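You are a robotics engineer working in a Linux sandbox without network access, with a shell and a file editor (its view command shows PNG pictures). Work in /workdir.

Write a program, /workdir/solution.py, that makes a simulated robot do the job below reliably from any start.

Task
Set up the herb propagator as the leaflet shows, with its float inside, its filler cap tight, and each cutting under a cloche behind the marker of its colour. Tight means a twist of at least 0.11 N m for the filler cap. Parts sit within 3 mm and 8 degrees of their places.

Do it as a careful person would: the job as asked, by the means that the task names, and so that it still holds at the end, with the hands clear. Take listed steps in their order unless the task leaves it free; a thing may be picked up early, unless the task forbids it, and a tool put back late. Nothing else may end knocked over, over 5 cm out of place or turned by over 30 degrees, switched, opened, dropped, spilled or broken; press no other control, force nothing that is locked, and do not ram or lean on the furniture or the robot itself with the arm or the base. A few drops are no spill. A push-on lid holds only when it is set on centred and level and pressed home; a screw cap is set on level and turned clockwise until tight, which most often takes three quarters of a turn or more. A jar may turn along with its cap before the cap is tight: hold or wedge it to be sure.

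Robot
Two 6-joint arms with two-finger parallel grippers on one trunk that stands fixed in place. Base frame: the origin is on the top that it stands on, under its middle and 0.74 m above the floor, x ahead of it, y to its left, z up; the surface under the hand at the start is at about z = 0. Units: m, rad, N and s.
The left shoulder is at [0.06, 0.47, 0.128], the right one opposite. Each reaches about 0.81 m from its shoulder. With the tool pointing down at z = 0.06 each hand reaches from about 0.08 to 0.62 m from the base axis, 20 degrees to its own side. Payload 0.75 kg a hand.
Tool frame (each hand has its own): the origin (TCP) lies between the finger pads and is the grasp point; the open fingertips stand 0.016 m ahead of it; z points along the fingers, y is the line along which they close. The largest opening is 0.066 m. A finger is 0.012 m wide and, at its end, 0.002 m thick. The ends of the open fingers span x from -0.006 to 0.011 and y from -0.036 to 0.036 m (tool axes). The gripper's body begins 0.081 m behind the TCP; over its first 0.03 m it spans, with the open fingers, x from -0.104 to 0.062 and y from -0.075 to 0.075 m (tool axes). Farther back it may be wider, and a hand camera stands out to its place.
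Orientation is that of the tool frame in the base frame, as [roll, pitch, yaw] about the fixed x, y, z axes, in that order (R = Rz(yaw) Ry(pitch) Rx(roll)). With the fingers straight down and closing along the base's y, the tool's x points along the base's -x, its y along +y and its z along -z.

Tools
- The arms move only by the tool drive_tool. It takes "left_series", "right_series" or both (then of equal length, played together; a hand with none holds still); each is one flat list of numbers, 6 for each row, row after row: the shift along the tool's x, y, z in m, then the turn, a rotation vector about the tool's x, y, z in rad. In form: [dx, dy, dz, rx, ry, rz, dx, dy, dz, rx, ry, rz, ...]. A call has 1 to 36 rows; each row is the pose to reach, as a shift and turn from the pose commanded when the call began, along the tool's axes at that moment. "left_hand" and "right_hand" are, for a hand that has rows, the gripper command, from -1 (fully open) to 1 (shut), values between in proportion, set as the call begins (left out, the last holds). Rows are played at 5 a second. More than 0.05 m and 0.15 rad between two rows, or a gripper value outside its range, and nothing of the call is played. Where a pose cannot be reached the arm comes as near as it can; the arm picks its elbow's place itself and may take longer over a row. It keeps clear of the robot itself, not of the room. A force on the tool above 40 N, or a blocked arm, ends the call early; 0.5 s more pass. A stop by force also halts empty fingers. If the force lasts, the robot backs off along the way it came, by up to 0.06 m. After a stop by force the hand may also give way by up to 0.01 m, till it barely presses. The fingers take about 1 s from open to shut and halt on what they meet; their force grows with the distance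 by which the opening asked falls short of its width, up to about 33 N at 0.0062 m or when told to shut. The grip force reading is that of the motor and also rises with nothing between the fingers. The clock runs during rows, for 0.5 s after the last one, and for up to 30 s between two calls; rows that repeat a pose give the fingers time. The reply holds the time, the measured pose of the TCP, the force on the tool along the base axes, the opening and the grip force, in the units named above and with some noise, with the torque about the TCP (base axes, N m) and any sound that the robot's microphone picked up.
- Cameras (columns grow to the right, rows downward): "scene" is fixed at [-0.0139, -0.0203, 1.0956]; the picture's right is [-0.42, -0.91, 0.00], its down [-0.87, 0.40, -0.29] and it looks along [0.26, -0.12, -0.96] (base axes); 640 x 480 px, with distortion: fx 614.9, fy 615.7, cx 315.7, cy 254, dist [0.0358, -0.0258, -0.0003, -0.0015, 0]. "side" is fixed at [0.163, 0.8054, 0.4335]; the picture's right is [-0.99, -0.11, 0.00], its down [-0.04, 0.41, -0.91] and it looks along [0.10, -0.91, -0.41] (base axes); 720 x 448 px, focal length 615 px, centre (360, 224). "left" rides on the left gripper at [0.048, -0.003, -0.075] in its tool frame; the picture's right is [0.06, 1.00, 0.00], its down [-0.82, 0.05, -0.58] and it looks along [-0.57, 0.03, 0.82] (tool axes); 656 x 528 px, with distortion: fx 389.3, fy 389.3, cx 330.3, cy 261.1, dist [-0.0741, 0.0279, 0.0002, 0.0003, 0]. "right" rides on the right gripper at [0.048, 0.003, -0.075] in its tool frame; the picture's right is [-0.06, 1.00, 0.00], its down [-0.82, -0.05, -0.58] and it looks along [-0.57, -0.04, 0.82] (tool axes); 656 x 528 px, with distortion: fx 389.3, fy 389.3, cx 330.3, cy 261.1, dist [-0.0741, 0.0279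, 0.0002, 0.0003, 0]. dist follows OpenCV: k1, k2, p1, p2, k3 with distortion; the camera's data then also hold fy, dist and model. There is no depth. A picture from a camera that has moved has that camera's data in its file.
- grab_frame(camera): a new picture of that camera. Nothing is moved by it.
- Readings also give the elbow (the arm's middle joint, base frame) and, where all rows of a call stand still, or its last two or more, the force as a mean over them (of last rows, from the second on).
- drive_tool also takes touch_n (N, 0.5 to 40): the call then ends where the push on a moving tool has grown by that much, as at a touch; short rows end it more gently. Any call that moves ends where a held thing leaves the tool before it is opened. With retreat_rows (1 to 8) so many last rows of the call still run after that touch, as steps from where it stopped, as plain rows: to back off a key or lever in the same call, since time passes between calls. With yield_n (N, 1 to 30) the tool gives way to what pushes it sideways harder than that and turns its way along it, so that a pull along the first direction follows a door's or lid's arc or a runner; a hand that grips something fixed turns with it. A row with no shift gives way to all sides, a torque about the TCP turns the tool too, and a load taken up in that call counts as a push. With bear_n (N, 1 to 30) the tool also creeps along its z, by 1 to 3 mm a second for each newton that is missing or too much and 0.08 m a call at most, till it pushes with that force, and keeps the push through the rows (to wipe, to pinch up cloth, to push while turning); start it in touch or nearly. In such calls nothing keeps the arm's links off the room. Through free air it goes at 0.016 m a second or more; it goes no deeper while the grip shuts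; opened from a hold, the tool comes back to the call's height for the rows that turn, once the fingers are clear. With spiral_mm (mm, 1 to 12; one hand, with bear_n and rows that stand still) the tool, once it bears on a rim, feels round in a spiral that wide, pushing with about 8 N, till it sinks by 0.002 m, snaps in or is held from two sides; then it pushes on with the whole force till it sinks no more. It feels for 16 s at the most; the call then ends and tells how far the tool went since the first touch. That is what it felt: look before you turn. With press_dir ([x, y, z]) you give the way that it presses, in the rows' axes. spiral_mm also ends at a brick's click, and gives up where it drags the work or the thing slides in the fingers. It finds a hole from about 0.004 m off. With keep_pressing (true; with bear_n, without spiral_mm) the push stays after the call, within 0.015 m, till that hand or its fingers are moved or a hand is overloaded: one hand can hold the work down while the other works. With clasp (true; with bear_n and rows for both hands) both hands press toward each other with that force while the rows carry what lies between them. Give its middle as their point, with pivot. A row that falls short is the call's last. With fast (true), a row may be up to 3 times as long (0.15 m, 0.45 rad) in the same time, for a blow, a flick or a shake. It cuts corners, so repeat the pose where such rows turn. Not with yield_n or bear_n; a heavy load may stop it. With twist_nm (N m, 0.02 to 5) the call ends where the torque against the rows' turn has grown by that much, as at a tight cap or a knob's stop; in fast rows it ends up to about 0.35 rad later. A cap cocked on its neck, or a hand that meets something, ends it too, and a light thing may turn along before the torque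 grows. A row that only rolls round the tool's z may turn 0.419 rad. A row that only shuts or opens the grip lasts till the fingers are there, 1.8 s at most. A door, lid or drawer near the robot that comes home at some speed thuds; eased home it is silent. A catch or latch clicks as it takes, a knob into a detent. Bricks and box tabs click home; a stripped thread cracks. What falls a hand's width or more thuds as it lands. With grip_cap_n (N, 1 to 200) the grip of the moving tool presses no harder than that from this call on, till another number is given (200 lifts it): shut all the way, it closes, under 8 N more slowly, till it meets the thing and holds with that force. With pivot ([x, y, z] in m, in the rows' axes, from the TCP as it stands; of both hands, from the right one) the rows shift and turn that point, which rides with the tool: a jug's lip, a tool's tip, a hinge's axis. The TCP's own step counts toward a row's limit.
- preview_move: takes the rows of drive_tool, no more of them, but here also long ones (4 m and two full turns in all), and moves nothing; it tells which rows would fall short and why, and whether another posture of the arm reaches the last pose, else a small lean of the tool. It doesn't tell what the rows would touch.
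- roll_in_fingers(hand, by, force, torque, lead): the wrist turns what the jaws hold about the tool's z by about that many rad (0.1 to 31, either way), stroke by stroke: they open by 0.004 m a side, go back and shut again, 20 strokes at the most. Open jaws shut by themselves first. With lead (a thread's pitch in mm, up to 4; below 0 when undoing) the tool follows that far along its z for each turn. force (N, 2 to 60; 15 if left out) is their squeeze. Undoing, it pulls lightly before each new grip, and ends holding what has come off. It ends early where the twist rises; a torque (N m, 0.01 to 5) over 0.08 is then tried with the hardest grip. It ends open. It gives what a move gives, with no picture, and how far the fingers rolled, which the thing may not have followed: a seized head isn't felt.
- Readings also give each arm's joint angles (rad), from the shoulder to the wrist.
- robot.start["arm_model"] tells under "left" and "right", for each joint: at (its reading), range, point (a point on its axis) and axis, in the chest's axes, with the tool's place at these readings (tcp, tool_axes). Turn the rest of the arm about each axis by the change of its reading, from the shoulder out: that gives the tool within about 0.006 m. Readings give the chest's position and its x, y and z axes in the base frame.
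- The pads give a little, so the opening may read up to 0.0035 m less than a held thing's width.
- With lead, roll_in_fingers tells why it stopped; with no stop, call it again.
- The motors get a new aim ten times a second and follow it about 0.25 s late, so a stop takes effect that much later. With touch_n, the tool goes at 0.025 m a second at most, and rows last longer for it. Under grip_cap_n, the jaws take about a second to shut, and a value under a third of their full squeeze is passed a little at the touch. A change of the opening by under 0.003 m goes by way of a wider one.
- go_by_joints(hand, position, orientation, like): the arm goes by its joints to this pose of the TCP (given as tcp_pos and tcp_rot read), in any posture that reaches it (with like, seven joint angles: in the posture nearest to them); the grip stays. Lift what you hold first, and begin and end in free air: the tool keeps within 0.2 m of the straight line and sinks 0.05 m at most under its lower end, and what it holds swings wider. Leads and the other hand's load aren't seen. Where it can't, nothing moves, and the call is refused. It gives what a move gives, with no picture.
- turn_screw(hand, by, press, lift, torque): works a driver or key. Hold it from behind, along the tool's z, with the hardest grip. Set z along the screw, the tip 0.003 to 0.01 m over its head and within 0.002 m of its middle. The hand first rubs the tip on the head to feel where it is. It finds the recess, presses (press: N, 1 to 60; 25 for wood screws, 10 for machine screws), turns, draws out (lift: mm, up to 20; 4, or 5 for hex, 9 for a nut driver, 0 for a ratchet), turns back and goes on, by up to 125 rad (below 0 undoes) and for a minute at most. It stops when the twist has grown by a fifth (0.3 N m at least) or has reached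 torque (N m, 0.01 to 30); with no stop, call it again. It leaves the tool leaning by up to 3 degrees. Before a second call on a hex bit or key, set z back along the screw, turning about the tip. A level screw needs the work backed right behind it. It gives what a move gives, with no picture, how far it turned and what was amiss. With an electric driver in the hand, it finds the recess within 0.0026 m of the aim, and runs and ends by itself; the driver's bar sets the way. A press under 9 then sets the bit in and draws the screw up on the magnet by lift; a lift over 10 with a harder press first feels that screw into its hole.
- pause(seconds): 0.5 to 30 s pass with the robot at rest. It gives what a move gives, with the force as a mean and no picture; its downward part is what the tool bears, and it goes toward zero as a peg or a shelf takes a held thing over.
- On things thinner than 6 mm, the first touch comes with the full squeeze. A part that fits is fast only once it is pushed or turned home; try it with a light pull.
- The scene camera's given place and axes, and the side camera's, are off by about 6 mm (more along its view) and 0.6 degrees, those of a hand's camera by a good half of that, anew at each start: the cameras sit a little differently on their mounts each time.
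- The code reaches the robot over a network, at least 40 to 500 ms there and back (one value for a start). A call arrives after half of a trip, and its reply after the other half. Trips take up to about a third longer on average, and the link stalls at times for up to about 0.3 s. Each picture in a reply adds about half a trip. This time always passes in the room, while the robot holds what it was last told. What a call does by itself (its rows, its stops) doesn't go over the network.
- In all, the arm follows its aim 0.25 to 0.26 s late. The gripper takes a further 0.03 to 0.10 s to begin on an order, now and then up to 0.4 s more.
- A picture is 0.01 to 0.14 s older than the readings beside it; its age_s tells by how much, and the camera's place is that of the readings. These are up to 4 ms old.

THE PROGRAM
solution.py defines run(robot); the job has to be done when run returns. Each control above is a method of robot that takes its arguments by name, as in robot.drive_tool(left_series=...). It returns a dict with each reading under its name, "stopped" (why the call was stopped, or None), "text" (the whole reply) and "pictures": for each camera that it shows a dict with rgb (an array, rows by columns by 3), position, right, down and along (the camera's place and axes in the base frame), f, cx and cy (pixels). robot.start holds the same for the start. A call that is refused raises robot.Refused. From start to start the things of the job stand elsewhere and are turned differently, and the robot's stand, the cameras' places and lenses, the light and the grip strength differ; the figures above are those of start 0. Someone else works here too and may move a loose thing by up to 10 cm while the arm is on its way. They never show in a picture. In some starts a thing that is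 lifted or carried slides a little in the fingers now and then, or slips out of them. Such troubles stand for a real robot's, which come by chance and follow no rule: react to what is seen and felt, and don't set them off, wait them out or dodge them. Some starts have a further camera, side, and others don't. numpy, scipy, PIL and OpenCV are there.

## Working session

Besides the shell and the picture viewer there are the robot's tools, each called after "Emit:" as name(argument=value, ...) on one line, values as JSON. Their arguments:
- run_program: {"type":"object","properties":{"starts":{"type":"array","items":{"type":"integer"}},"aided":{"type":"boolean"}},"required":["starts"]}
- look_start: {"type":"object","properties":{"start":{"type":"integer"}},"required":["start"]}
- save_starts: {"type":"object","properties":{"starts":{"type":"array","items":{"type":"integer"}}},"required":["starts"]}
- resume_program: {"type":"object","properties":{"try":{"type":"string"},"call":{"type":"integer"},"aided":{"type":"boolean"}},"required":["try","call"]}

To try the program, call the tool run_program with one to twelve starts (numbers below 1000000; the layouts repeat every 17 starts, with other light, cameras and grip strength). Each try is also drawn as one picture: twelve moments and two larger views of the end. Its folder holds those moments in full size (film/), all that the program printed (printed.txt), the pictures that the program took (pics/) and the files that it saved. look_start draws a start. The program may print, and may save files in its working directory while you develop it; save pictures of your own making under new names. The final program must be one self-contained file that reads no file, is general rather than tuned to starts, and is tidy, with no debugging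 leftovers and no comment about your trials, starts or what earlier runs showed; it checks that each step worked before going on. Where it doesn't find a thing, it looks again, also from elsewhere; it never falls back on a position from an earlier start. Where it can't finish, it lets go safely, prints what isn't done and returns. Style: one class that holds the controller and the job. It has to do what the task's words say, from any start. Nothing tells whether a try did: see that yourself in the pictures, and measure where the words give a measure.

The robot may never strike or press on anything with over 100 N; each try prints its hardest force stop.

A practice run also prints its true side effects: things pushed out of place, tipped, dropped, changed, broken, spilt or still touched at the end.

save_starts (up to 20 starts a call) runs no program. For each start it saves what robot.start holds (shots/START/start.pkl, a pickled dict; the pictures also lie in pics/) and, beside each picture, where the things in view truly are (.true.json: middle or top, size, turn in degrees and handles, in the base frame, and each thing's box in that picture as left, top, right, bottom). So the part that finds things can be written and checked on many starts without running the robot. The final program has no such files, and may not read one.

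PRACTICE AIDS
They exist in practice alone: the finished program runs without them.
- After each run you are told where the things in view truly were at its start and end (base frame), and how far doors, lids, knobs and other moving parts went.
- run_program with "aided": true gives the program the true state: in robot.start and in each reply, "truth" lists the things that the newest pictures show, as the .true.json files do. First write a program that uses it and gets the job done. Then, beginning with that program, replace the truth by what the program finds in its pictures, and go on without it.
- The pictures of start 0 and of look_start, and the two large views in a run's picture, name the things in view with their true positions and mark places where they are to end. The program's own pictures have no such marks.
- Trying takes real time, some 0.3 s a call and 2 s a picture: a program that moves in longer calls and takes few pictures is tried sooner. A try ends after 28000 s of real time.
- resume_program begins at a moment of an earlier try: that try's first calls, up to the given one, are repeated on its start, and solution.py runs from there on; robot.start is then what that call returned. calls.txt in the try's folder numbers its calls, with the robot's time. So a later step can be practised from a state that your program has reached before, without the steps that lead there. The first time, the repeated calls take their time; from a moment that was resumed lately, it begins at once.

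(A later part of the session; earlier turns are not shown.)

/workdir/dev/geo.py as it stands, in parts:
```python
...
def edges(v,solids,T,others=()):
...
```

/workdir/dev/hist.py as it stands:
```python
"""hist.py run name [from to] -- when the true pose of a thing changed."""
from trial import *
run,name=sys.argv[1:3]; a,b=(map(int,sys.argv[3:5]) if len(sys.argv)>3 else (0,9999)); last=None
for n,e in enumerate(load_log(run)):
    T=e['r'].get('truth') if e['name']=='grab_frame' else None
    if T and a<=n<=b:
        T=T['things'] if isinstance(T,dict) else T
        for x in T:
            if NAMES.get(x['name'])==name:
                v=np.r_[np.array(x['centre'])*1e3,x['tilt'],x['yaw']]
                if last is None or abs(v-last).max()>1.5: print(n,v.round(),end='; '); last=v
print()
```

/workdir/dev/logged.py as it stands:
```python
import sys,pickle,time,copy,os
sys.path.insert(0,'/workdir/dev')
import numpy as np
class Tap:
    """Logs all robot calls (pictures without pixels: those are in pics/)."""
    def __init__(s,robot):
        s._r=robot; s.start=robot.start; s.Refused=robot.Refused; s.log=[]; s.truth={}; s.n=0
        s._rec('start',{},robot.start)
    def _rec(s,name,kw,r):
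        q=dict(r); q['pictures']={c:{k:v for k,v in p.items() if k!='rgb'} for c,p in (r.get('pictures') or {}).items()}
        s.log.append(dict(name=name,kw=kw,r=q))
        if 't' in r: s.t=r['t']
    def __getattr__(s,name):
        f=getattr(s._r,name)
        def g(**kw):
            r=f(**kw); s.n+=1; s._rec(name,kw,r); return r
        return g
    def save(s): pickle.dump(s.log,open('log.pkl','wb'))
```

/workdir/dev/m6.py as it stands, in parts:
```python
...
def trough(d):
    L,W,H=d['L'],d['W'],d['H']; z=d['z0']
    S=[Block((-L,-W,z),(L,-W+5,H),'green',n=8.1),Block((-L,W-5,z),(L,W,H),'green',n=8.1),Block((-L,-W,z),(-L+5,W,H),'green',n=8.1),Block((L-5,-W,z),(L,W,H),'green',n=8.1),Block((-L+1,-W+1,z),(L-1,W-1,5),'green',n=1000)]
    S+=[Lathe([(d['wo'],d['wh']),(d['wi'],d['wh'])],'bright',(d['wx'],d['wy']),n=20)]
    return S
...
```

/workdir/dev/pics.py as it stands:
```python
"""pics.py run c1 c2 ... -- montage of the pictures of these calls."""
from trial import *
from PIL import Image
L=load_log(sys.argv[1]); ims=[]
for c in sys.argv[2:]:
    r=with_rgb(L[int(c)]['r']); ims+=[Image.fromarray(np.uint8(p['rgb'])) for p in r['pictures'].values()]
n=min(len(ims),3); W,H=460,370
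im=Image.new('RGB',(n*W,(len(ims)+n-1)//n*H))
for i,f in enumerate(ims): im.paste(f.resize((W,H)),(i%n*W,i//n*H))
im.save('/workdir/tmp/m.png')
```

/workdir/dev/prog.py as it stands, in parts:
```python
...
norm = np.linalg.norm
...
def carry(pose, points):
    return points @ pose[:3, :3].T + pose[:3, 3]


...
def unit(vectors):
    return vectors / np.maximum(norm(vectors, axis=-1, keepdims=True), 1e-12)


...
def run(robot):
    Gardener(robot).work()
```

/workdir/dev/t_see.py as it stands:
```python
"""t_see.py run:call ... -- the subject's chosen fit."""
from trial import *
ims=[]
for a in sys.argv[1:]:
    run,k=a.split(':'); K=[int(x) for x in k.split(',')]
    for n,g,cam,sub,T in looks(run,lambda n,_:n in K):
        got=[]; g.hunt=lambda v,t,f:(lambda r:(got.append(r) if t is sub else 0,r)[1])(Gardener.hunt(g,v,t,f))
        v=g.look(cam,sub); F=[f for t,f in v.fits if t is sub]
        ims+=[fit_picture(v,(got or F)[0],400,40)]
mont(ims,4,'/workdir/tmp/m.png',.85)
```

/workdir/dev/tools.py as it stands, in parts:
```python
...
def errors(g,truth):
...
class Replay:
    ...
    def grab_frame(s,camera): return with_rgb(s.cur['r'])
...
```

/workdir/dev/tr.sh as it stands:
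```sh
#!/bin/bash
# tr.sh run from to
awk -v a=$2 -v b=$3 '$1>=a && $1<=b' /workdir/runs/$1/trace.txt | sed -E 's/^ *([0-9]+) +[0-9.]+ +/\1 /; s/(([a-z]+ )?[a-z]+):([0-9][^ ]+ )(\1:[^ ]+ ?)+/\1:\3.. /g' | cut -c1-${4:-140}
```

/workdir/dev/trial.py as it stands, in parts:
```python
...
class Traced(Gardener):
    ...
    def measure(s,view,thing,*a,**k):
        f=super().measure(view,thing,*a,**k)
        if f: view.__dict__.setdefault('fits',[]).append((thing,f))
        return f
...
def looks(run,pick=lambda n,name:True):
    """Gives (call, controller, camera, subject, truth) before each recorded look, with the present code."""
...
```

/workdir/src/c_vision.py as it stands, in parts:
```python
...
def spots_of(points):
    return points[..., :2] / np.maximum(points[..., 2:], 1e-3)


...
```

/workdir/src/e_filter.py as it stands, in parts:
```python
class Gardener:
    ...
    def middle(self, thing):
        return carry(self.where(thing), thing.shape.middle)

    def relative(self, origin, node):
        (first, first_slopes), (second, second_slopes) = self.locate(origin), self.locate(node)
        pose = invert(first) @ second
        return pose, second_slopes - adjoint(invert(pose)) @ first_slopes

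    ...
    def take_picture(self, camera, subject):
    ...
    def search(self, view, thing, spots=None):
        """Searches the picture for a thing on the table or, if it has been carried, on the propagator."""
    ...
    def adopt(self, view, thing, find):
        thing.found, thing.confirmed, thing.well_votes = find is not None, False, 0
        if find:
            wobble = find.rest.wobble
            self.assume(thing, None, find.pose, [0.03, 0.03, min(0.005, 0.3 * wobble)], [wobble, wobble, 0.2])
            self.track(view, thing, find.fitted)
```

View /workdir/tmp/m.png

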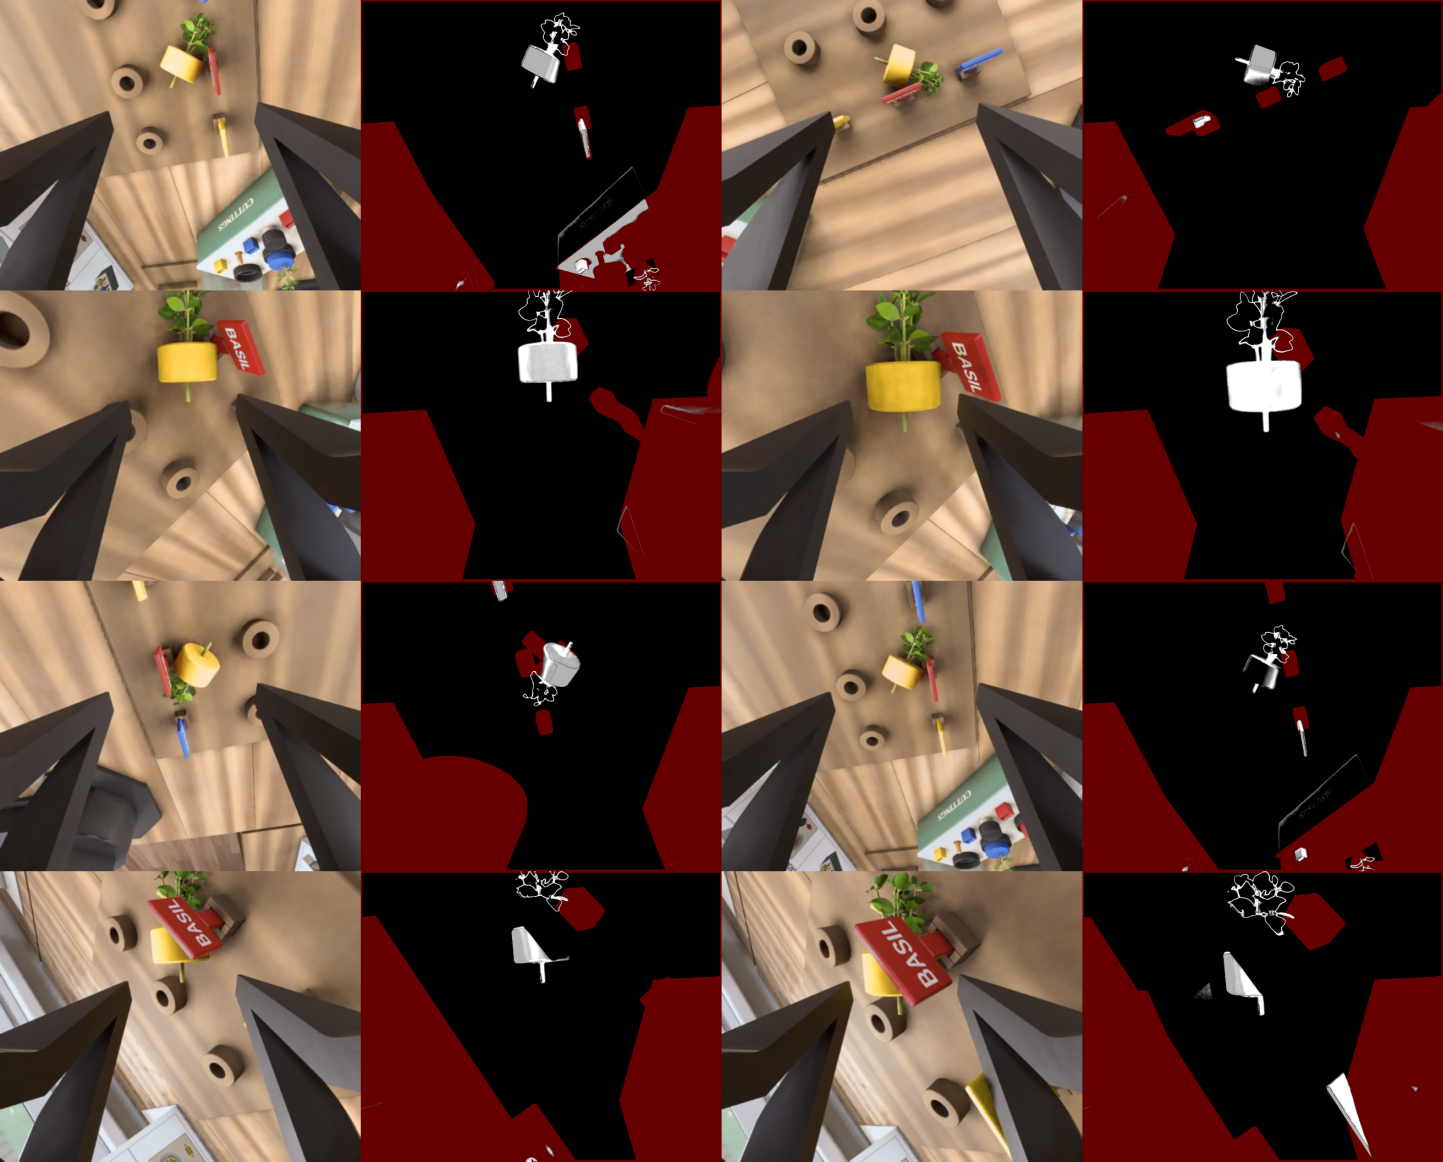

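```bash
cd /workdir/dev; cat > t_wb.py <<'EOF'
"""First-fit shares of all confirmed things in recorded looks, without and with white balance."""
from trial import *
import multiprocessing as mp, collections
runs=[os.path.basename(d) for a in sys.argv[2:] for d in sorted(glob.glob(f'/workdir/runs/{a}*')) if os.path.exists(d+'/looks.pkl')]
def one(run):
    R=[]; k=0
    for n,g,cam,sub,T in looks(run):
        k+=1
        if k%int(sys.argv[1]) or sub is None or not sub.confirmed: continue
        v=g.take_picture(cam,sub); f=g.measure(v,sub); wb=v.rgb
        v.rgb=cv2.GaussianBlur(np.float32(g.robot.grab_frame(cam.name)['pictures'][cam.name]['rgb']),(0,0),.7); v.maps={}
        o=g.measure(v,sub)
        if f and o: R.append((run,n,sub.name,o.share,f.share))
    return R
with mp.Pool(2) as p: R=sum(p.map(one,runs),[])
by=collections.defaultdict(list)
for r in R: by[r[2]].append(r[3:]); by[r[0]].append(r[3:])
for k,v in sorted(by.items()):
    v=np.array(v)
    if k[0]!='0' or abs(np.diff(v.mean(0)))>.004: print(k.ljust(15),len(v),v.mean(0),np.percentile(v,10,axis=0))
print([(r[0][4:],r[1],r[2],round(float(r[3]),2),round(float(r[4]),2)) for r in R if r[4]<r[3]-.12])
EOF
time python t_wb.py 3 045 033 028 027
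```

```text
027_start106    53 [0.85  0.866] [0.679 0.672]
027_start108    53 [0.834 0.841] [0.658 0.676]
027_start120    49 [0.853 0.865] [0.656 0.736]
027_start124    90 [0.828 0.834] [0.661 0.696]
027_start126    53 [0.854 0.863] [0.655 0.67 ]
028_start108    51 [0.806 0.812] [0.665 0.669]
028_start110    54 [0.848 0.86 ] [0.674 0.755]
028_start112    51 [0.902 0.898] [0.76 0.76]
028_start113    3 [0.659 0.65 ] [0.371 0.358]
028_start114    56 [0.882 0.89 ] [0.739 0.772]
028_start124    56 [0.89  0.897] [0.716 0.724]
033_start139    59 [0.844 0.85 ] [0.636 0.692]
045_start175    43 [0.799 0.869] [0.56  0.661]
045_start181    51 [0.85  0.856] [0.614 0.639]
045_start182    62 [0.86  0.868] [0.679 0.698]
blue cutting    89 [0.846 0.847] [0.656 0.656]
blue marker     82 [0.889 0.894] [0.752 0.766]
cap             171 [0.951 0.952] [0.9   0.897]
cloche          360 [0.754 0.766] [0.638 0.658]
deck            148 [0.935 0.936] [0.877 0.888]
float           92 [0.86  0.858] [0.763 0.752]
pot             259 [0.924 0.931] [0.728 0.752]
red cutting     85 [0.846 0.848] [0.7   0.708]
red marker      94 [0.899 0.899] [0.804 0.784]
trough          22 [0.826 0.813] [0.679 0.662]
yellow cutting  95 [0.787 0.804] [0.632 0.667]
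yellow marker   98 [0.851 0.862] [0.729 0.719]
[('start108', 74, 'trough', 0.62, 0.32), ('start124', 938, 'cloche', 0.47, 0.34)]
real	2m25.237s
user	4m15.887s
sys	0m6.102s
```

```bash
cd /workdir/dev; cat t_clo.py; grep -E "VERIFY cloche" ../runs/045_start181/trace.txt ../runs/045_start173/trace.txt | cut -c9-140; ./tr.sh 045_start181 20 110 170 | grep -v "look\|step" | head -30
```

```text
from trial import *
import multiprocessing as mp
runs=[os.path.basename(d) for a in sys.argv[1:] for d in sorted(glob.glob(f'/workdir/runs/{a}*')) if os.path.exists(d+'/looks.pkl')]
def one(run):
    R=[];W=[]
    for n,g,cam,sub,T in looks(run,lambda n,name:name=='cloche' or 'cutting' in name):
        if not sub.found or (run=='026_start108' and n>660) or not g.trough.installed: continue
        v=g.take_picture(cam,sub)
        if sub.kind=='cloche':
            f=g.measure(v,sub)
            if f: R.append(f.share)
        elif sub.holder is g.deck:
            c=g.all_of('cloche')[0]; g.assume(c,g.deck,shift(*sub.pose[:2,3],0),1.5*MM,.04); v.subject=c; v.fits=[]
            g.track(v,c)
            if v.fits: W.append((round(float(v.fits[0][1].share),2),v.shows(c)))
    return run+' %.2f %.2f %.2f'%tuple(np.percentile(R,[0,20,50]))+f' ghost max {max(w[0] for w in W)} shown {sum(w[1] for w in W)}/{len(W)}'
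with mp.Pool(2) as p:
    for x in p.imap(one,runs): print(x,flush=True)
045_start181/trace.txt: 622  796.6  VERIFY cloche True [-75.3 18.7 -0.5] rot [0.4 0.1 97.8]
045_start181/trace.txt: 671  847.3  VERIFY cloche True [0.5 19.1 -0.5] rot [0.0 0.0 66.3]
045_start181/trace.txt: 731  922.2  VERIFY cloche True [74.7 17.7 -0.4] rot [-0.3 -0.3 43.3]
045_start173/trace.txt: 570  741.5  VERIFY cloche False [-73.7 20.7 -0.3] rot [-0.1 0.3 91.9]
045_start173/trace.txt: 625  786.0  VERIFY cloche True [-74.2 19.5 -0.2] rot [-0.4 0.2 84.8]
045_start173/trace.txt: 690  862.0  VERIFY cloche True [0.5 20.2 -0.3] rot [-0.1 0.3 72.4]
045_start173/trace.txt: 751  924.9  VERIFY cloche False [74.8 17.0 -0.6] rot [-0.1 0.2 19.0]
045_start173/trace.txt: 812  991.7  VERIFY cloche True [73.9 18.6 -0.5] rot [-0.2 -0.1 11.1]
21 travel r [120 -219 144] w66.0
23 travel r [302 -556 252] w66.0
24 travel l [340 370 210] w66.2
26 travel l [248 338 180] w66.2
28 travel l [380 350 210] w66.2
30 travel l [350 49 205] w66.2
32 travel l [288 108 192] w66.2
33 == SNAP put the float in cpu 38
35 PLAN float left (0, 20, 0) 1.1 seat [173 417 47]
36 travel l [196 407 144] w17.9
37 TROUBLE Setback: the left arm would fall short.
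37 == SNAP put the float in cpu 39
39 PLAN float left (0, 30, 0) 1.3 seat [173 417 47]
40 travel l [205 431 138] w17.9
50 advance left 0.6
51 fingers 0.0 -> 6.8 g20
54 ! drive_tool stopped in row 2 (left hand): the held thing left the tool; the commanded pose is now the measured one [] 
55 ! go_by_joints stopped (left hand): the held thing left the tool; the commanded pose is now the measured one [] 
56 TROUBLE Setback: the left arm's move was cut short (stopped in row 2 (left hand): the held thing left the tool).
56 == SNAP put the float in cpu 41
62 travel l [126 439 272] w65.7
64 travel l [166 393 204] w65.7
65 PLAN float left (0, -20, 0) 1.4 seat [173 417 46]
66 travel l [182 395 143] w17.3
67 TROUBLE Setback: the left arm would fall short.
67 == SNAP put the float in cpu 47
69 PLAN float left (0, 10, 0) 2.5 seat [173 417 46]
70 travel l [186 412 145] w17.3
71 TROUBLE Setback: the left arm would fall short.
71 == SNAP put the float in cpu 48
```

```bash
cd /workdir/dev; ./tr.sh 045_start182 440 498 170 | grep -v travel | cut -c1-170
```

```text
440 step r z53.4 miss [-0.4 -0.2 0.0] 0.2 F [0.3 0.3 1.2] w49.8 g0
440 advance left 0.5
441 fingers 0.0 -> 37.5 g16
442 step r z51.8 miss [-0.4 -0.3 -2.4] 0.7 F [-0.3 0.1 -2.1] w37.5 g16
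443 step r z61.0 miss [0.2 -0.2 1.8] 0.2 F [0.3 0.1 -1.7] w37.5 g16
444 step r z79.4 miss [-0.2 -0.2 -1.8] 0.2 F [0.3 -0.4 -2.5] w37.5 g16
445 look#111 right  blue cutting:0.89/s0/e1.00 chg[-0.1 0.0 0.0] tilt0.2 ERR[1.6 -0.8 -0.3]0
448 look#112 right  deck:0.98/s1/e0.20 blue cutting:0.91/s0/e1.00 chg[-0.2 -0.3 -0.2] tilt0.1 ERR[1.7 -0.7 -0.4]0
449 step r z123.3 miss [-0.8 1.5 -2.0] 0.2 F [-0.3 0.5 1.5] w37.5 g16
450 step r z119.6 miss [1.0 -1.1 -5.7] 0.6 F [3.4 5.4 -0.3] w37.5 g16
451 step r z126.7 miss [0.3 -0.5 1.4] 0.1 F [0.7 0.4 -1.0] w37.5 g16
452 look#113 right  deck:0.98/s2/e0.19 blue cutting:0.94/s0/e1.00 chg[-0.1 0.1 0.1] tilt0.1 ERR[1.4 -1.0 -0.9]0
453 step r z125.3 miss [-0.1 1.6 2.9] 0.4 F [0.1 0.5 1.1] w37.5 g17
454 step r z120.2 miss [0.3 0.1 -0.5] 0.3 F [1.0 0.2 1.4] w37.5 g16
455 step r z114.0 miss [0.3 -0.5 -1.7] 0.3 F [0.4 1.3 2.1] w37.5 g16
456 step r z106.9 miss [0.0 -0.5 -3.5] 0.1 F [2.0 3.7 -0.2] w37.5 g16
456 advance left -3.5
457 look#114 right  deck:0.99/s1/e0.19 blue cutting:0.96/s0/e1.00 chg[-0.0 0.1 -0.0] tilt0.1 ERR[1.2 -1.1 0.1]0
458 step r z109.4 miss [-0.3 -0.5 0.0] 0.2 F [-2.4 -3.3 -0.3] w37.5 g16
459 step r z110.1 miss [0.2 1.2 0.7] 0.4 F [-0.5 -1.8 -0.3] w37.5 g16
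460 step r z109.7 miss [-0.1 0.7 0.3] 0.3 F [-1.6 -4.2 -0.9] w37.5 g16
461 step r z109.2 miss [1.2 0.4 -0.2] 0.2 F [1.4 4.9 0.0] w37.5 g17
462 step r z107.5 miss [0.3 -1.6 -1.9] 0.5 F [2.3 4.0 -0.5] w37.5 g16
463 step r z106.0 miss [-0.0 -0.3 3.0] 0.3 F [1.6 4.3 0.3] w37.5 g16
464 step r z100.1 miss [-1.0 0.2 -1.4] 0.4 F [-1.0 -3.7 -1.1] w37.5 g16
465 step r z96.5 miss [0.5 0.4 0.9] 0.2 F [-0.4 -0.7 1.4] w37.5 g17
466 step r z96.5 miss [0.7 0.5 2.6] 0.4 F [3.6 4.8 3.2] w37.5 g16
467 step r z96.4 miss [0.3 0.0 2.5] 0.3 F [2.6 5.2 9.6] w37.5 g16
467 advance left 2.5
468 fingers 57.5 -> 57.3 g0
469 step r z102.2 miss [-0.1 0.2 2.5] 0.2 F [0.8 -1.4 -0.7] w57.3 g0
470 step r z102.6 miss [0.1 0.3 -2.1] 0.3 F [0.3 1.2 -2.6] w57.3 g0
471 step r z157.7 miss [-0.9 -1.2 1.0] 0.2 F [0.5 0.6 -1.9] w57.3 g0
472 look#115 right  deck:0.99/s0/e0.33 blue cutting:0.63/s1/e1.00 .. pot:0.29/s0/e0.75X chg[0.3 -1.4 -2.3] tilt6.7 ERR[0.7 -0.7 -0.8]7
474 look#116 right  deck:0.99/s1/e0.36 blue cutting:0.73/s0/e1.00 chg[0.2 0.2 -0.1] tilt8.2 ERR[0.8 -0.5 -1.0]8
476 look#117 right  deck:0.94/s1/e0.50 blue cutting:0.85/s0/e0.48 chg[0.1 0.1 -0.3] tilt8.2 ERR[0.9 -0.4 -1.3]8
478 look#118 right  deck:0.95/s0/e0.58 blue cutting:0.72/s0/e0.52 chg[-0.1 -0.0 0.0] tilt8.2 ERR[0.8 -0.4 -1.3]8
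478 VERIFY blue cutting False [5.2 22.3 -15.5] rot [-3.6 -8.7 107.2]
478 TROUBLE Setback: the blue cutting doesn't sit right.
478 == SNAP put the red cutting in cpu 103
480 SURVEY missing, doubt ['leaflet'] []
480 PLAN blue cutting left (0, 0, 0) 0.4 seat [279 -6 90]
484 look#119 left  deck:0.98/s1/e0.34 blue cutting:0.81/s0/e0.52 chg[0.2 0.3 -0.3] tilt8.2 ERR[1.0 -0.2 -1.5]8
485 step l z113.0 miss [1.5 0.4 -5.8] 0.5 F [0.4 0.3 1.2] w48.4 g0
486 step l z115.3 miss [0.3 1.2 -3.5] 0.6 F [-0.2 -1.2 -1.4] w48.4 g0
487 step l z120.2 miss [0.4 -0.5 1.4] 0.1 F [0.2 -0.6 -2.0] w48.4 g0
488 look#120 left  deck:0.99/s2/e0.27 blue cutting:0.81/s0/e0.52 chg[0.1 0.0 -0.1] tilt8.1 ERR[1.1 -0.2 -1.6]8
489 step l z117.1 miss [-0.3 0.3 1.5] 0.3 F [0.1 -1.5 1.2] w48.4 g0
490 step l z111.1 miss [-0.7 -0.7 -1.5] 0.2 F [-1.9 3.5 -1.0] w48.4 g0
491 step l z107.1 miss [0.9 0.5 0.5] 0.2 F [0.0 -0.3 0.7] w48.4 g0
492 step l z102.4 miss [0.4 0.7 -0.2] 0.1 F [0.0 -0.4 0.8] w48.4 g0
493 step l z95.7 miss [-0.6 -0.2 -2.3] 0.5 F [-1.3 0.5 1.2] w48.4 g1
494 step l z95.6 miss [-0.0 0.6 0.7] 0.4 F [2.6 -3.8 -0.3] w48.4 g0
495 step l z93.6 miss [0.3 0.3 -1.3] 0.1 F [0.6 -1.0 0.7] w48.6 g0
495 advance left -1.3
496 fingers 0.0 -> 47.8 g16
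497 fingers 57.8 -> 57.5 g0
497 TROUBLE Setback: the fingers closed to 47.8 mm on the blue cutting.
497 == SNAP put the red cutting in cpu 108
```

```bash
cd /workdir/dev; PROG=045_start182 python t_see.py 045_start182:472,474,476,478; python - <<'EOF'
from trial import *
for n,g,cam,sub,T in looks('045_start182',lambda n,_:n in (457,472,478)):
    print(n,[(x['name'],x['centre'],x['tilt']) for x in T if norm(np.array(x['centre'][:2])-g.middle(sub)[:2])<.03])
EOF
./tr.sh 045_start185 510 570 170 | grep -v "travel\|step" | cut -c1-170
```

```text
457 [('stoneware trough', [0.257, -0.005, 0.031], 0), ('pot deck', [0.258, -0.005, 0.072], 0), ('net pot', [0.277, -0.004, 0.056], 0), ('sage cutting', [0.277, -0.005, 0.103], 0)]
472 [('stoneware trough', [0.257, -0.005, 0.031], 0), ('pot deck', [0.258, -0.005, 0.072], 0), ('net pot', [0.278, -0.006, 0.056], 0), ('sage cutting', [0.278, -0.006, 0.091], 0)]
478 [('stoneware trough', [0.257, -0.005, 0.031], 0), ('pot deck', [0.258, -0.005, 0.072], 0), ('net pot', [0.278, -0.006, 0.056], 0), ('sage cutting', [0.278, -0.006, 0.091], 0)]
510 look#120 left  deck:0.94/s0/e0.71 yellow cutting:0.48/s0/e1.00 .. chg[-1.0 0.4 1.6] tilt133.9 ERR[0.1 1.8 0.8]7
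512 look#121 left  deck:0.97/s1/e0.45 yellow cutting:0.53/s1/e0.88 .. chg[-0.6 0.6 -4.1] tilt109.1 ERR[-0.3 0.6 -3.2]-18
514 look#122 left  deck:0.90/s1/e0.49 yellow cutting:0.63/s0/e1.00 .. chg[1.4 0.9 2.9] tilt138.9 ERR[0.7 -0.0 -0.1]12
516 look#123 left  deck:0.65/s0/e0.34X .. 
519 look#124 right  deck:0.89/s0/e0.15 chg[0.0 -0.0 0.0] tilt92.0
521 look#125 right 
523 look#126 right  chg[0.0 0.0 0.0] tilt0.1 ERR[4.3 0.1 -0.8]0
525 look#127 right  chg[-0.0 -0.0 0.0] tilt0.1 ERR[4.2 0.1 -0.8]0
527 look#128 right  chg[0.0 0.0 0.0] tilt0.1 ERR[4.2 0.1 -0.8]0
529 look#129 right  deck:0.97/s0/e0.17
531 look#130 right  chg[-0.0 -0.0 0.0] tilt0.2 ERR[3.4 1.1 -1.4]0
533 look#131 right  chg[0.0 0.0 -0.0] tilt0.2 ERR[3.4 1.1 -1.4]0
535 look#132 right  chg[-0.0 -0.0 -0.0] tilt0.2 ERR[3.4 1.1 -1.5]0
537 look#133 right  chg[0.0 0.0 -0.0] tilt0.2 ERR[3.4 1.1 -1.5]0
539 look#134 right 
541 look#135 right 
543 look#136 right 
545 look#137 right  deck:0.93/s1/e0.40
548 look#138 left  deck:0.75/s0/e0.44
548 SURVEY missing, doubt [] ['yellow cutting', 'red marker']
548 VERIFY yellow cutting False [88.2 15.1 4.3] rot [0.4 0.2 -118.1]
548 TROUBLE Setback: the yellow cutting isn't where it was put.
548 == SNAP put the red cutting in cpu 143
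552 look#139 left  deck:0.89/s1/e0.38 yellow cutting:0.66/s0/e1.00 chg[-11.2 -11.9 6.9] tilt140.5 ERR[2.5 1.1 6.0]13
554 look#140 left  deck:0.89/s1/e0.28 yellow cutting:0.42/s2/e1.00X .. chg[-1.3 0.8 -5.3] tilt126.3 ERR[0.7 0.4 0.9]-1
557 look#141 right  red marker:1.00/s1/e0.53 chg[4.5 -51.8 -1.9] tilt0.9 ERR[2.4 1.8 -2.5]1
559 look#142 right  chg[0.0 -0.0 -0.0] tilt0.9 ERR[2.4 1.8 -2.5]1
561 look#143 right  chg[-0.1 -0.1 0.0] tilt0.9 ERR[2.3 1.7 -2.5]1
563 look#144 right  chg[0.0 -0.0 -0.0] tilt0.9 ERR[2.3 1.7 -2.5]1
563 SURVEY missing, doubt ['red marker'] []
563 PLAN yellow cutting left (1, 120, 0) 3.4 TABLE [209 78 93]
567 look#145 left  deck:0.98/s1/e0.48 yellow cutting:0.96/s1/e1.00 chg[-0.2 -0.2 -1.1] tilt127.3 ERR[0.6 0.2 -0.2]0
```

View /workdir/tmp/m.png

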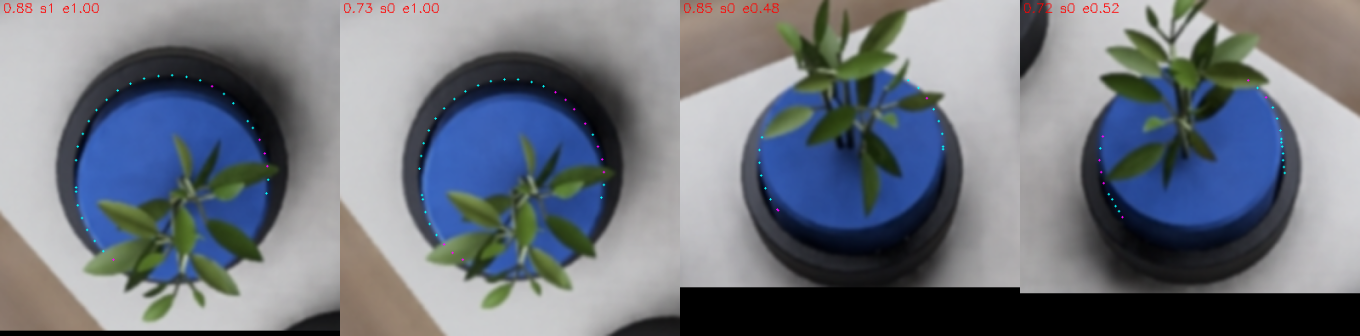

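```bash
cd /workdir/dev; ./tr.sh 045_start185 440 509 170 | grep -v "travel" | cut -c1-150 | tail -52;  python hist.py 045_start185 "red marker" 500 900 | cut -c1-140 | head -40
```

```text
440 fingers 0.0 -> 37.2 g17
441 step r z52.3 miss [0.0 0.2 -1.3] 0.4 F [0.5 -0.7 -2.2] w37.2 g17
442 step r z59.6 miss [0.7 -0.0 0.9] 0.5 F [0.2 -0.1 -1.4] w37.2 g17
443 step r z80.3 miss [0.7 0.1 -0.4] 0.2 F [-0.3 -0.3 -1.2] w37.2 g17
444 look#95 right  yellow cutting:0.68/s0/e1.00 chg[-0.3 -0.1 -0.1] tilt0.1 ERR[4.5 1.3 -0.6]0
447 look#96 right  deck:0.91/s2/e0.40 yellow cutting:0.75/s0/e1.00 chg[-0.1 -0.1 -0.2] tilt0.2 ERR[0.8 0.7 -0.8]0
448 step r z123.7 miss [0.5 0.3 -1.1] 0.4 F [1.8 5.5 0.1] w37.1 g17
449 step r z123.0 miss [-0.4 -0.0 -1.8] 0.2 F [2.4 6.7 0.7] w37.1 g17
450 look#97 right  deck:0.91/s3/e0.39 yellow cutting:0.75/s0/e1.00 chg[0.1 0.1 0.1] tilt0.3 ERR[1.2 0.2 -0.7]0
451 step r z119.6 miss [1.6 0.2 1.0] 0.4 F [-0.1 0.9 1.7] w37.1 g18
452 step r z116.2 miss [1.2 0.4 1.1] 0.2 F [-0.2 1.1 0.8] w37.1 g18
453 step r z109.9 miss [-0.7 -0.6 -1.8] 0.4 F [-1.3 -1.5 0.6] w37.1 g17
453 advance left 0.1
454 look#98 right  deck:0.91/s2/e0.31 yellow cutting:0.75/s0/e1.00 chg[0.0 0.1 0.1] tilt0.6 ERR[0.8 -0.4 -0.9]-0
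455 step r z104.3 miss [-1.3 -0.2 -4.4] 0.3 F [2.4 5.3 0.3] w37.1 g18
456 step r z108.7 miss [-0.0 -0.4 0.0] 0.2 F [0.4 -0.1 -2.0] w37.1 g17
457 step r z105.0 miss [0.1 -0.9 0.7] 0.1 F [0.8 0.9 1.6] w37.1 g17
458 step r z98.2 miss [-0.9 -0.6 -2.3] 0.4 F [-0.4 -1.6 1.0] w37.1 g18
459 step r z96.0 miss [-0.3 1.1 2.2] 0.2 F [-0.4 0.6 5.9] w37.0 g17
460 step r z95.6 miss [-0.2 1.1 2.3] 0.5 F [1.1 1.6 10.2] w37.0 g17
460 advance left 2.3
461 fingers 57.0 -> 55.6 g0
462 step r z96.6 miss [0.2 0.3 -1.9] 0.4 F [1.1 5.0 -1.3] w56.1 g0
463 step r z102.0 miss [0.3 0.1 -1.5] 0.3 F [1.5 3.0 -2.6] w56.6 g0
464 step r z156.1 miss [0.5 -1.4 1.6] 0.3 F [-0.3 0.4 -1.2] w57.0 g0
465 look#99 right  deck:0.87/s17/e0.54 yellow cutting:0.24/s1/e1.00X .. pot:0.22/s0/e1.00X chg[-0.2 -0.6 0.0] tilt0.4 ERR[3.0 -23.4 -0.2]-127
467 look#100 right  deck:0.93/s2/e0.47 yellow cutting:0.17/s0/e1.00X .. chg[-0.1 -0.2 -0.0] tilt0.4 ERR[3.0 -23.5 -0.2]-127
469 look#101 right  deck:0.88/s2/e0.37 yellow cutting:0.03/s0/e1.00X .. chg[0.0 -0.1 0.0] tilt0.4 ERR[3.0 -23.6 -0.2]-127
471 look#102 right  deck:0.86/s0/e0.40 yellow cutting:0.20/s0/e1.00X .. chg[-0.1 -0.1 0.0] tilt0.4 ERR[2.9 -23.7 -0.2]-127
474 look#103 left  deck:0.85/s2/e0.57
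476 look#104 left  deck:0.93/s2/e0.28 chg[-0.3 0.1 0.0] tilt106.0
478 look#105 scene  deck:0.95/s2/e0.68
480 look#106 left  deck:0.94/s0/e0.70 yellow cutting:0.48/s0/e1.00 .. chg[0.4 4.6 -5.7] tilt133.3 ERR[0.4 1.6 0.2]6
482 look#107 left  deck:0.97/s1/e0.50 yellow cutting:0.70/s0/e0.87 chg[-2.2 1.8 -6.1] tilt100.4 ERR[-2.0 -0.6 -5.6]-27
484 look#108 left  deck:0.88/s4/e0.45 yellow cutting:0.76/s0/e1.00 chg[6.0 -8.5 6.0] tilt38.7 ERR[-0.8 -0.4 6.3]-88
487 look#109 right  chg[-0.0 0.0 -0.0] tilt0.3 ERR[3.4 0.6 -0.4]0
489 look#110 right  chg[0.0 0.0 -0.0] tilt0.3 ERR[3.5 0.6 -0.4]0
491 look#111 right  chg[-0.0 0.0 -0.0] tilt0.3 ERR[3.4 0.6 -0.5]0
493 look#112 right  chg[-0.0 0.0 -0.0] tilt0.3 ERR[3.4 0.6 -0.5]0
496 look#113 left  deck:0.91/s0/e0.45
498 look#114 left  deck:0.94/s1/e0.34 yellow cutting:0.50/s0/e1.00 .. chg[-4.1 -3.0 -9.4] tilt39.2 ERR[-0.8 -3.2 6.6]-88
500 look#115 left  deck:0.94/s1/e0.71 yellow cutting:0.52/s0/e1.00 .. chg[3.0 -6.5 -3.1] tilt132.6 ERR[0.2 1.5 0.4]6
502 look#116 left  deck:0.95/s0/e0.49 yellow cutting:0.76/s1/e0.88 chg[-0.8 1.8 -4.8] tilt99.4 ERR[-0.9 0.1 -4.6]-28
504 look#117 left  deck:0.85/s1/e0.47 yellow cutting:0.70/s0/e1.00 chg[3.0 -8.6 5.1] tilt38.3 ERR[-0.3 0.1 5.9]-89
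506 look#118 left  deck:0.98/s0/e0.50
508 look#119 left  deck:0.92/s3/e0.31 yellow cutting:0.56/s0/e1.00 .. chg[2.4 6.1 2.3] tilt134.1 ERR[0.8 1.3 -0.9]7
500 [ 245. -290.   34.    0.  -90.]; 
```

```bash
cd /workdir/dev; python pics.py 045_start185 450 454 465 467 523 557; grep -E "PLAN|VERIFY" ../runs/045_start185/trace.txt | cut -c1-120 | sed -n 7,30p; python hist.py 045_start185 "pot" 440 480 | cut -c1-600
```

```text
 249  388.6  VERIFY deck True [-0.0 0.0 68.0] rot [0.0 0.0 0.0]
 255  400.0  PLAN pot right (0, 0, 0) 0.0 seat [120 -298 25]
 294  438.0  VERIFY pot True [-75.2 18.3 -36.4] rot [-0.6 -0.1 -122.5]
 296  440.0  PLAN pot right (0, -10, 0) 0.2 seat [511 -310 25]
 341  483.7  VERIFY pot True [0.6 18.9 -36.3] rot [0.3 -0.5 -154.2]
 343  485.6  PLAN pot right (0, -40, 0) 0.9 seat [143 -190 21]
 384  537.4  VERIFY pot True [75.3 19.9 -36.2] rot [0.4 0.2 -120.0]
 386  539.8  PLAN blue cutting right (0, 0, 0) 0.5 seat [338 -209 48]
 427  585.4  VERIFY blue cutting True [-0.3 18.3 -13.6] rot [-0.2 0.3 -86.5]
 429  587.4  PLAN yellow cutting right (0, 10, 0) 0.7 seat [339 -289 47]
 548  861.9  VERIFY yellow cutting False [88.2 15.1 4.3] rot [0.4 0.2 -118.1]
 563  899.9  PLAN yellow cutting left (1, 120, 0) 3.4 TABLE [209 78 93]
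 612  967.4  PLAN yellow cutting left (0, -60, 0) 1.8 seat [401 480 20]
 655 1020.5  VERIFY yellow cutting True [75.2 20.3 -13.4] rot [1.7 -0.2 -159.4]
 657 1022.6  PLAN red cutting right (0, 60, 0) 2.2 seat [347 -462 18]
 708 1080.0  VERIFY red cutting True [-74.3 18.7 -15.2] rot [-0.4 -0.6 -69.2]
 710 1082.1  PLAN cloche left (0, -30, 0) 0.5 seat [303 209 51]
 762 1132.6  VERIFY cloche True [-75.9 18.7 -0.2] rot [0.1 -0.0 -114.4]
 764 1134.7  PLAN cloche left (0, -10, 0) 0.1 seat [255 296 51]
 778 1152.1  PLAN cloche left (0, -10, 0) 0.1 seat [297 262 50]
 829 1206.8  VERIFY cloche True [-0.5 18.1 -0.2] rot [0.2 0.1 -159.1]
 831 1208.8  PLAN cloche left (0, 0, 0) 0.0 seat [215 204 51]
 883 1253.6  VERIFY cloche True [74.7 18.6 -0.1] rot [0.4 0.1 -133.7]
 885 1255.5  PLAN yellow marker right (1, -20, 0) 2.5 seat [248 -214 35]
444 [281. -79.  56.   0.  80.]; 444 [210.  54.  56.   0. -48.]; 444 [246. -13.  56.   0. -86.]; 447 [281. -79.  56.   0.  80.]; 447 [210.  54.  56.   0. -48.]; 447 [246. -13.  56.   0. -86.]; 450 [281. -79.  56.   0.  80.]; 450 [210.  54.  56.   0. -48.]; 450 [246. -13.  56.   0. -86.]; 454 [281. -79.  56.   0.  80.]; 454 [210.  54.  56.   0. -48.]; 454 [246. -13.  56.   0. -86.]; 465 [279. -82.  56.   0.  79.]; 465 [210.  50.  56.   0. -53.]; 465 [245. -15.  56.   0. -86.]; 467 [279. -82.  56.   0.  79.]; 467 [210.  50.  56.   0. -53.]; 467 [245. -15.  56.   0. -86.]; 469 [279. -82.  56.   0.
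```

View /workdir/tmp/m.png

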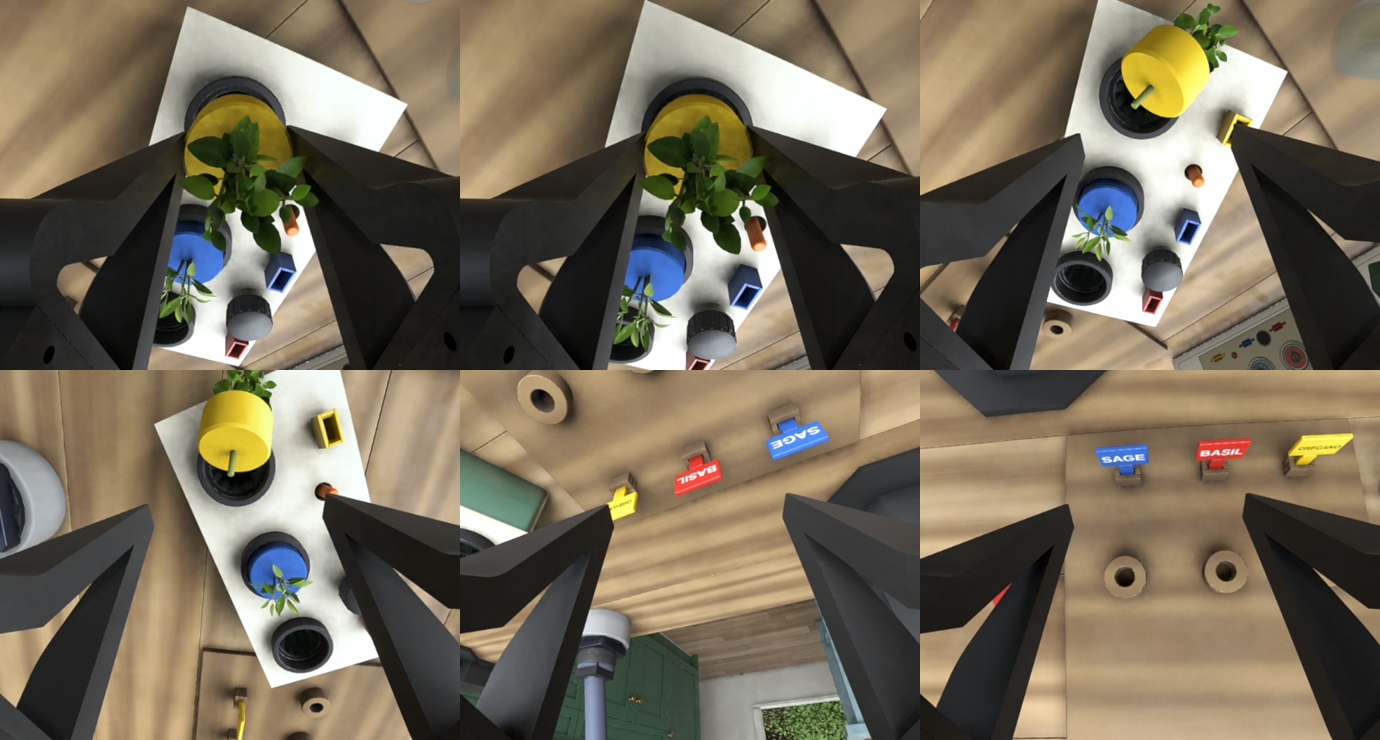

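```bash
cd /workdir/dev; python - <<'EOF'
import glob,re,numpy as np,collections
R=collections.defaultdict(list)
for f in sorted(glob.glob('/workdir/runs/0[234]*/trace.txt')):
    if int(f.split('/')[3][:3])<25: continue
    L=open(f).read().split('\n'); plan=None
    for i,l in enumerate(L):
        if ' PLAN ' in l: plan=l
        m=re.search(r'fingers ([\d.]+) -> ([\d.]+)',l)
        if m and float(m[1])>0 and plan and 'seat' in plan and any('advance' in x for x in L[i-2:i]):
            st=[x for x in L[i-5:i] if ' step ' in x]
            lk=[x for x in L[i:i+7] if 'look#' in x]
            if not st or not lk: continue
            F=[float(x) for x in re.search(r'F \[(.*?)\]',st[-1])[1].split()]
            d=re.search(r'deck:[\d.]+/s(\d+)',lk[0]); left=float([x for x in L[i-2:i] if 'advance' in x][0].split()[-1])
            kind=re.search(r'(cutting|pot|cloche|marker|cap|float|deck)',plan)[1]
            R[kind].append((f.split('/')[3],l.split()[0],F[2],left,int(d[1]) if d else -1,round(float(m[1])-float(m[2]),1),re.search(r'\(.*\)|HELD',plan)[0]))
for k,v in R.items(): print(k,len(v),'Fz',np.percentile([x[2] for x in v],[10,50,90,100]),'left',np.percentile([x[3] for x in v],[10,50,90,100]),'deck surprise',np.percentile([x[4] for x in v],[50,90,100]))
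print(*[x for x in R['cutting'] if x[4]>5 or x[5]>.8],sep='\n')
EOF
grep -n "FIRM_TOUCH =" -B6 -A12 ../src/d_reach.py
```

```text
float 45 Fz [ 3.86 10.4  12.5  13.9 ] left [1.14 2.1  3.02 4.9 ] deck surprise [-1. -1.  0.]
deck 47 Fz [ 5.62 10.6  12.84 14.5 ] left [1.06 1.9  3.2  4.9 ] deck surprise [ 0.  3. 29.]
cap 45 Fz [ 1.42  9.4  11.36 12.  ] left [0.7 1.1 1.6 2.2] deck surprise [1.  4.6 7. ]
pot 137 Fz [ 2.62  9.4  12.6  18.7 ] left [1.  1.6 3.1 8.4] deck surprise [ 1.   7.4 18. ]
cutting 140 Fz [ 2.    9.5  12.52 14.7 ] left [0.9 2.2 3.4 5.2] deck surprise [ 1.  4. 17.]
cloche 144 Fz [-0.07  7.15 10.6  12.5 ] left [0.7 1.1 1.5 2. ] deck surprise [0. 1. 2.]
marker 138 Fz [ 0.3   4.25 10.3  12.3 ] left [0.3 1.  1.7 3. ] deck surprise [1. 2. 7.]
('025_start5', '641', 12.9, 2.2, 8, 0.2, '(0, -30, 0)')
('025_start67', '519', 10.6, 2.6, 6, 0.4, '(0, -10, 0)')
('026_start113', '532', 10.7, 2.0, 8, 0.5, '(0, 20, 0)')
('027_start122', '492', 4.0, 3.5, 6, 0.0, '(0, -10, 0)')
('033_start129', '491', 9.3, 1.8, 6, 0.5, '(0, 10, 0)')
('033_start139', '410', 11.8, 2.0, 10, 0.0, '(0, 0, 0)')
('033_start142', '433', 6.2, 1.9, 9, 0.5, '(0, 10, 0)')
('045_start177', '490', 6.2, 3.1, 6, 0.5, '(0, 0, 0)')
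('045_start185', '461', 10.2, 2.3, 17, 1.4, '(0, 10, 0)')
('045_start185', '649', 13.4, 2.2, 1, 1.4, '(0, -60, 0)')
2-
3-ORDER = ("float", "deck", "cap", "pot", "cutting", "cloche", "marker")
4-FINGER_PLAY = 0.010
5-LOOK_BACK = 0.060
6-HOVER = 0.020
7-WELL_VOTES = 40
8:FIRM_TOUCH = 9
9-PATIENCE = 32
10-ROWS = 36
11-SPARE = 0.1
12-SQUEEZE = {"deck": 40}
13-SEARCH_SPOTS = [(0.3, -0.3), (0.15, -0.15), (0.48, -0.25), (0.45, -0.48), (0.24, -0.5), (0.36, -0.05),
14-                (0.18, 0.1), (0.25, 0.32), (0.42, 0.25), (0.4, 0.48)]
15-SIGHT_LINE = np.array([-np.sin(17 * DEG), 0, np.cos(17 * DEG)])
16-
17-
18-@functools.cache
19-def fingers(tenths_of_mm):
20-    return shape_of([solid for sign in (1, -1) for solid in finger_solids(tenths_of_mm * MM / 20, sign)])
```

```bash
cd /workdir/dev; cat > t_conf.py <<'EOF'
"""For every confirmation in the records: tracked share against the fresh find's."""
from trial import *
import multiprocessing as mp
runs=[os.path.basename(d) for a in sys.argv[1:] for d in sorted(glob.glob(f'/workdir/runs/{a}*')) if os.path.exists(d+'/looks.pkl')]
def one(run):
    R=[]
    for n,g,cam,sub,T in looks(run):
        if sub is None or sub.confirmed or not sub.found or sub.bulky or sub.holder or not T: continue
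        v=g.take_picture(cam,sub); e=g.relative(cam,sub)[0]; m=carry(e,sub.shape.middle)
        f=g.measure(v,sub)
        if not f: continue
        i=[t is sub for t in g.things].index(True); E=errors(g,T).get(i)
        g.prepared=g.trough.installed
        fd=g.search(v,sub,[spots_of(m)]); agree=False; s2=0
        if fd:
            sight = carry(fd.fitted, sub.shape.middle)
            agree=(abs(fd.fitted[:3, 0] @ e[:3, 0]) > 0.95 or sub.round) and norm(np.cross(m, unit(sight))) < 0.02 and fd.fitted[:3, 2] @ e[:3, 2] > 0.95
            g.adopt(v,sub,fd); s2=max([x.share for t,x in v.fits[1:2]] or [0])
        E2=errors(g,T).get(i) if fd else None
        fe=lambda E:'-' if E is None else '%.0fmm %.0f'%(norm(E[0])*1e3,E[1])
        if not agree: R.append(f'{run[4:]} {n} {sub.name} old {f.share:.2f}/s{f.surprise:.0f}/e{f.edges.exposed:.2f} {fe(E)} | new {s2:.2f} {fe(E2)}') if f.share>.6 else 0
    return R
with mp.Pool(2) as p: print(*sum(p.map(one,runs),[]),sep='\n')
EOF
time python t_conf.py 045_start17[0237] 045_start18 033 028 027 | cut -c1-110 | head -70
```

```text
Still running in the background as job /tmp/bash_jobs.1000/2caea0ddee52 (pid 14589).
```

```bash
top -bn1 | head -12; kill -- -$(cat /tmp/bash_jobs.1000/2caea0ddee52/pid)
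```

```text
top - 06:28:45 up 17:07,  0 users,  load average: 3.81, 3.48, 2.43
Tasks: 87 total, 3 running, 84 sleep, 0 d-sleep, 0 stopped, 0 zombie
%Cpu(s): 97.7 us,  2.3 sy,  0.0 ni,  0.0 id,  0.0 wa,  0.0 hi,  0.0 si,  0.0 st 
MiB Mem :   3984.8 total,   1265.6 free,   2106.4 used,    878.3 buff/cache     
MiB Swap:      0.0 total,      0.0 free,      0.0 used.   1878.4 avail Mem 

  PID USER      PR  NI    VIRT    RES    SHR S  %CPU  %MEM     TIME+ COMMAND
14597 agent     20   0 1651280   1.1g  26272 R  97.3  28.9  11:32.78 python3.13
14598 agent     20   0 1096560 624884  26292 R  97.3  15.3  11:41.84 python3.13
    1 root      10 -10   68216  15068  10148 S   0.0   0.4   4:34.97 process_a+
    2 root      20   0       0      0      0 S   0.0   0.0   0:00.02 kthreadd
    3 root      20   0       0      0      0 S   0.0   0.0   0:00.00 pool_work+
```

```bash
cd /workdir/dev; sed -i 's/^with mp.Pool(2) as p: print.*/with mp.Pool(2) as p:\n    for x in p.imap_unordered(one,runs): print(*x,"done %.0f"%(time.time()-t0),sep="\\n",flush=True)/; s/^def one(run):/t0=time.time()\ndef one(run):/' t_conf.py; timeout 150 python t_conf.py 045_start185 045_start177 045_start182 045_start170 033_start13 | cut -c1-110 | head -70
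```

```text
done 33
start182 10 float old 0.81/s3/e1.00 11mm 0 | new 0.82 9mm 1
done 40
done 44
start185 482 yellow cutting old 0.92/s2/e1.00 2mm 6 | new 0.66 7mm -27
start185 502 yellow cutting old 0.94/s2/e1.00 2mm 6 | new 0.80 4mm -28
start185 510 yellow cutting old 0.72/s0/e1.00 2mm 7 | new 0.00 -
start185 512 yellow cutting old 0.98/s3/e1.00 2mm 7 | new 0.66 6mm -22
done 129
```

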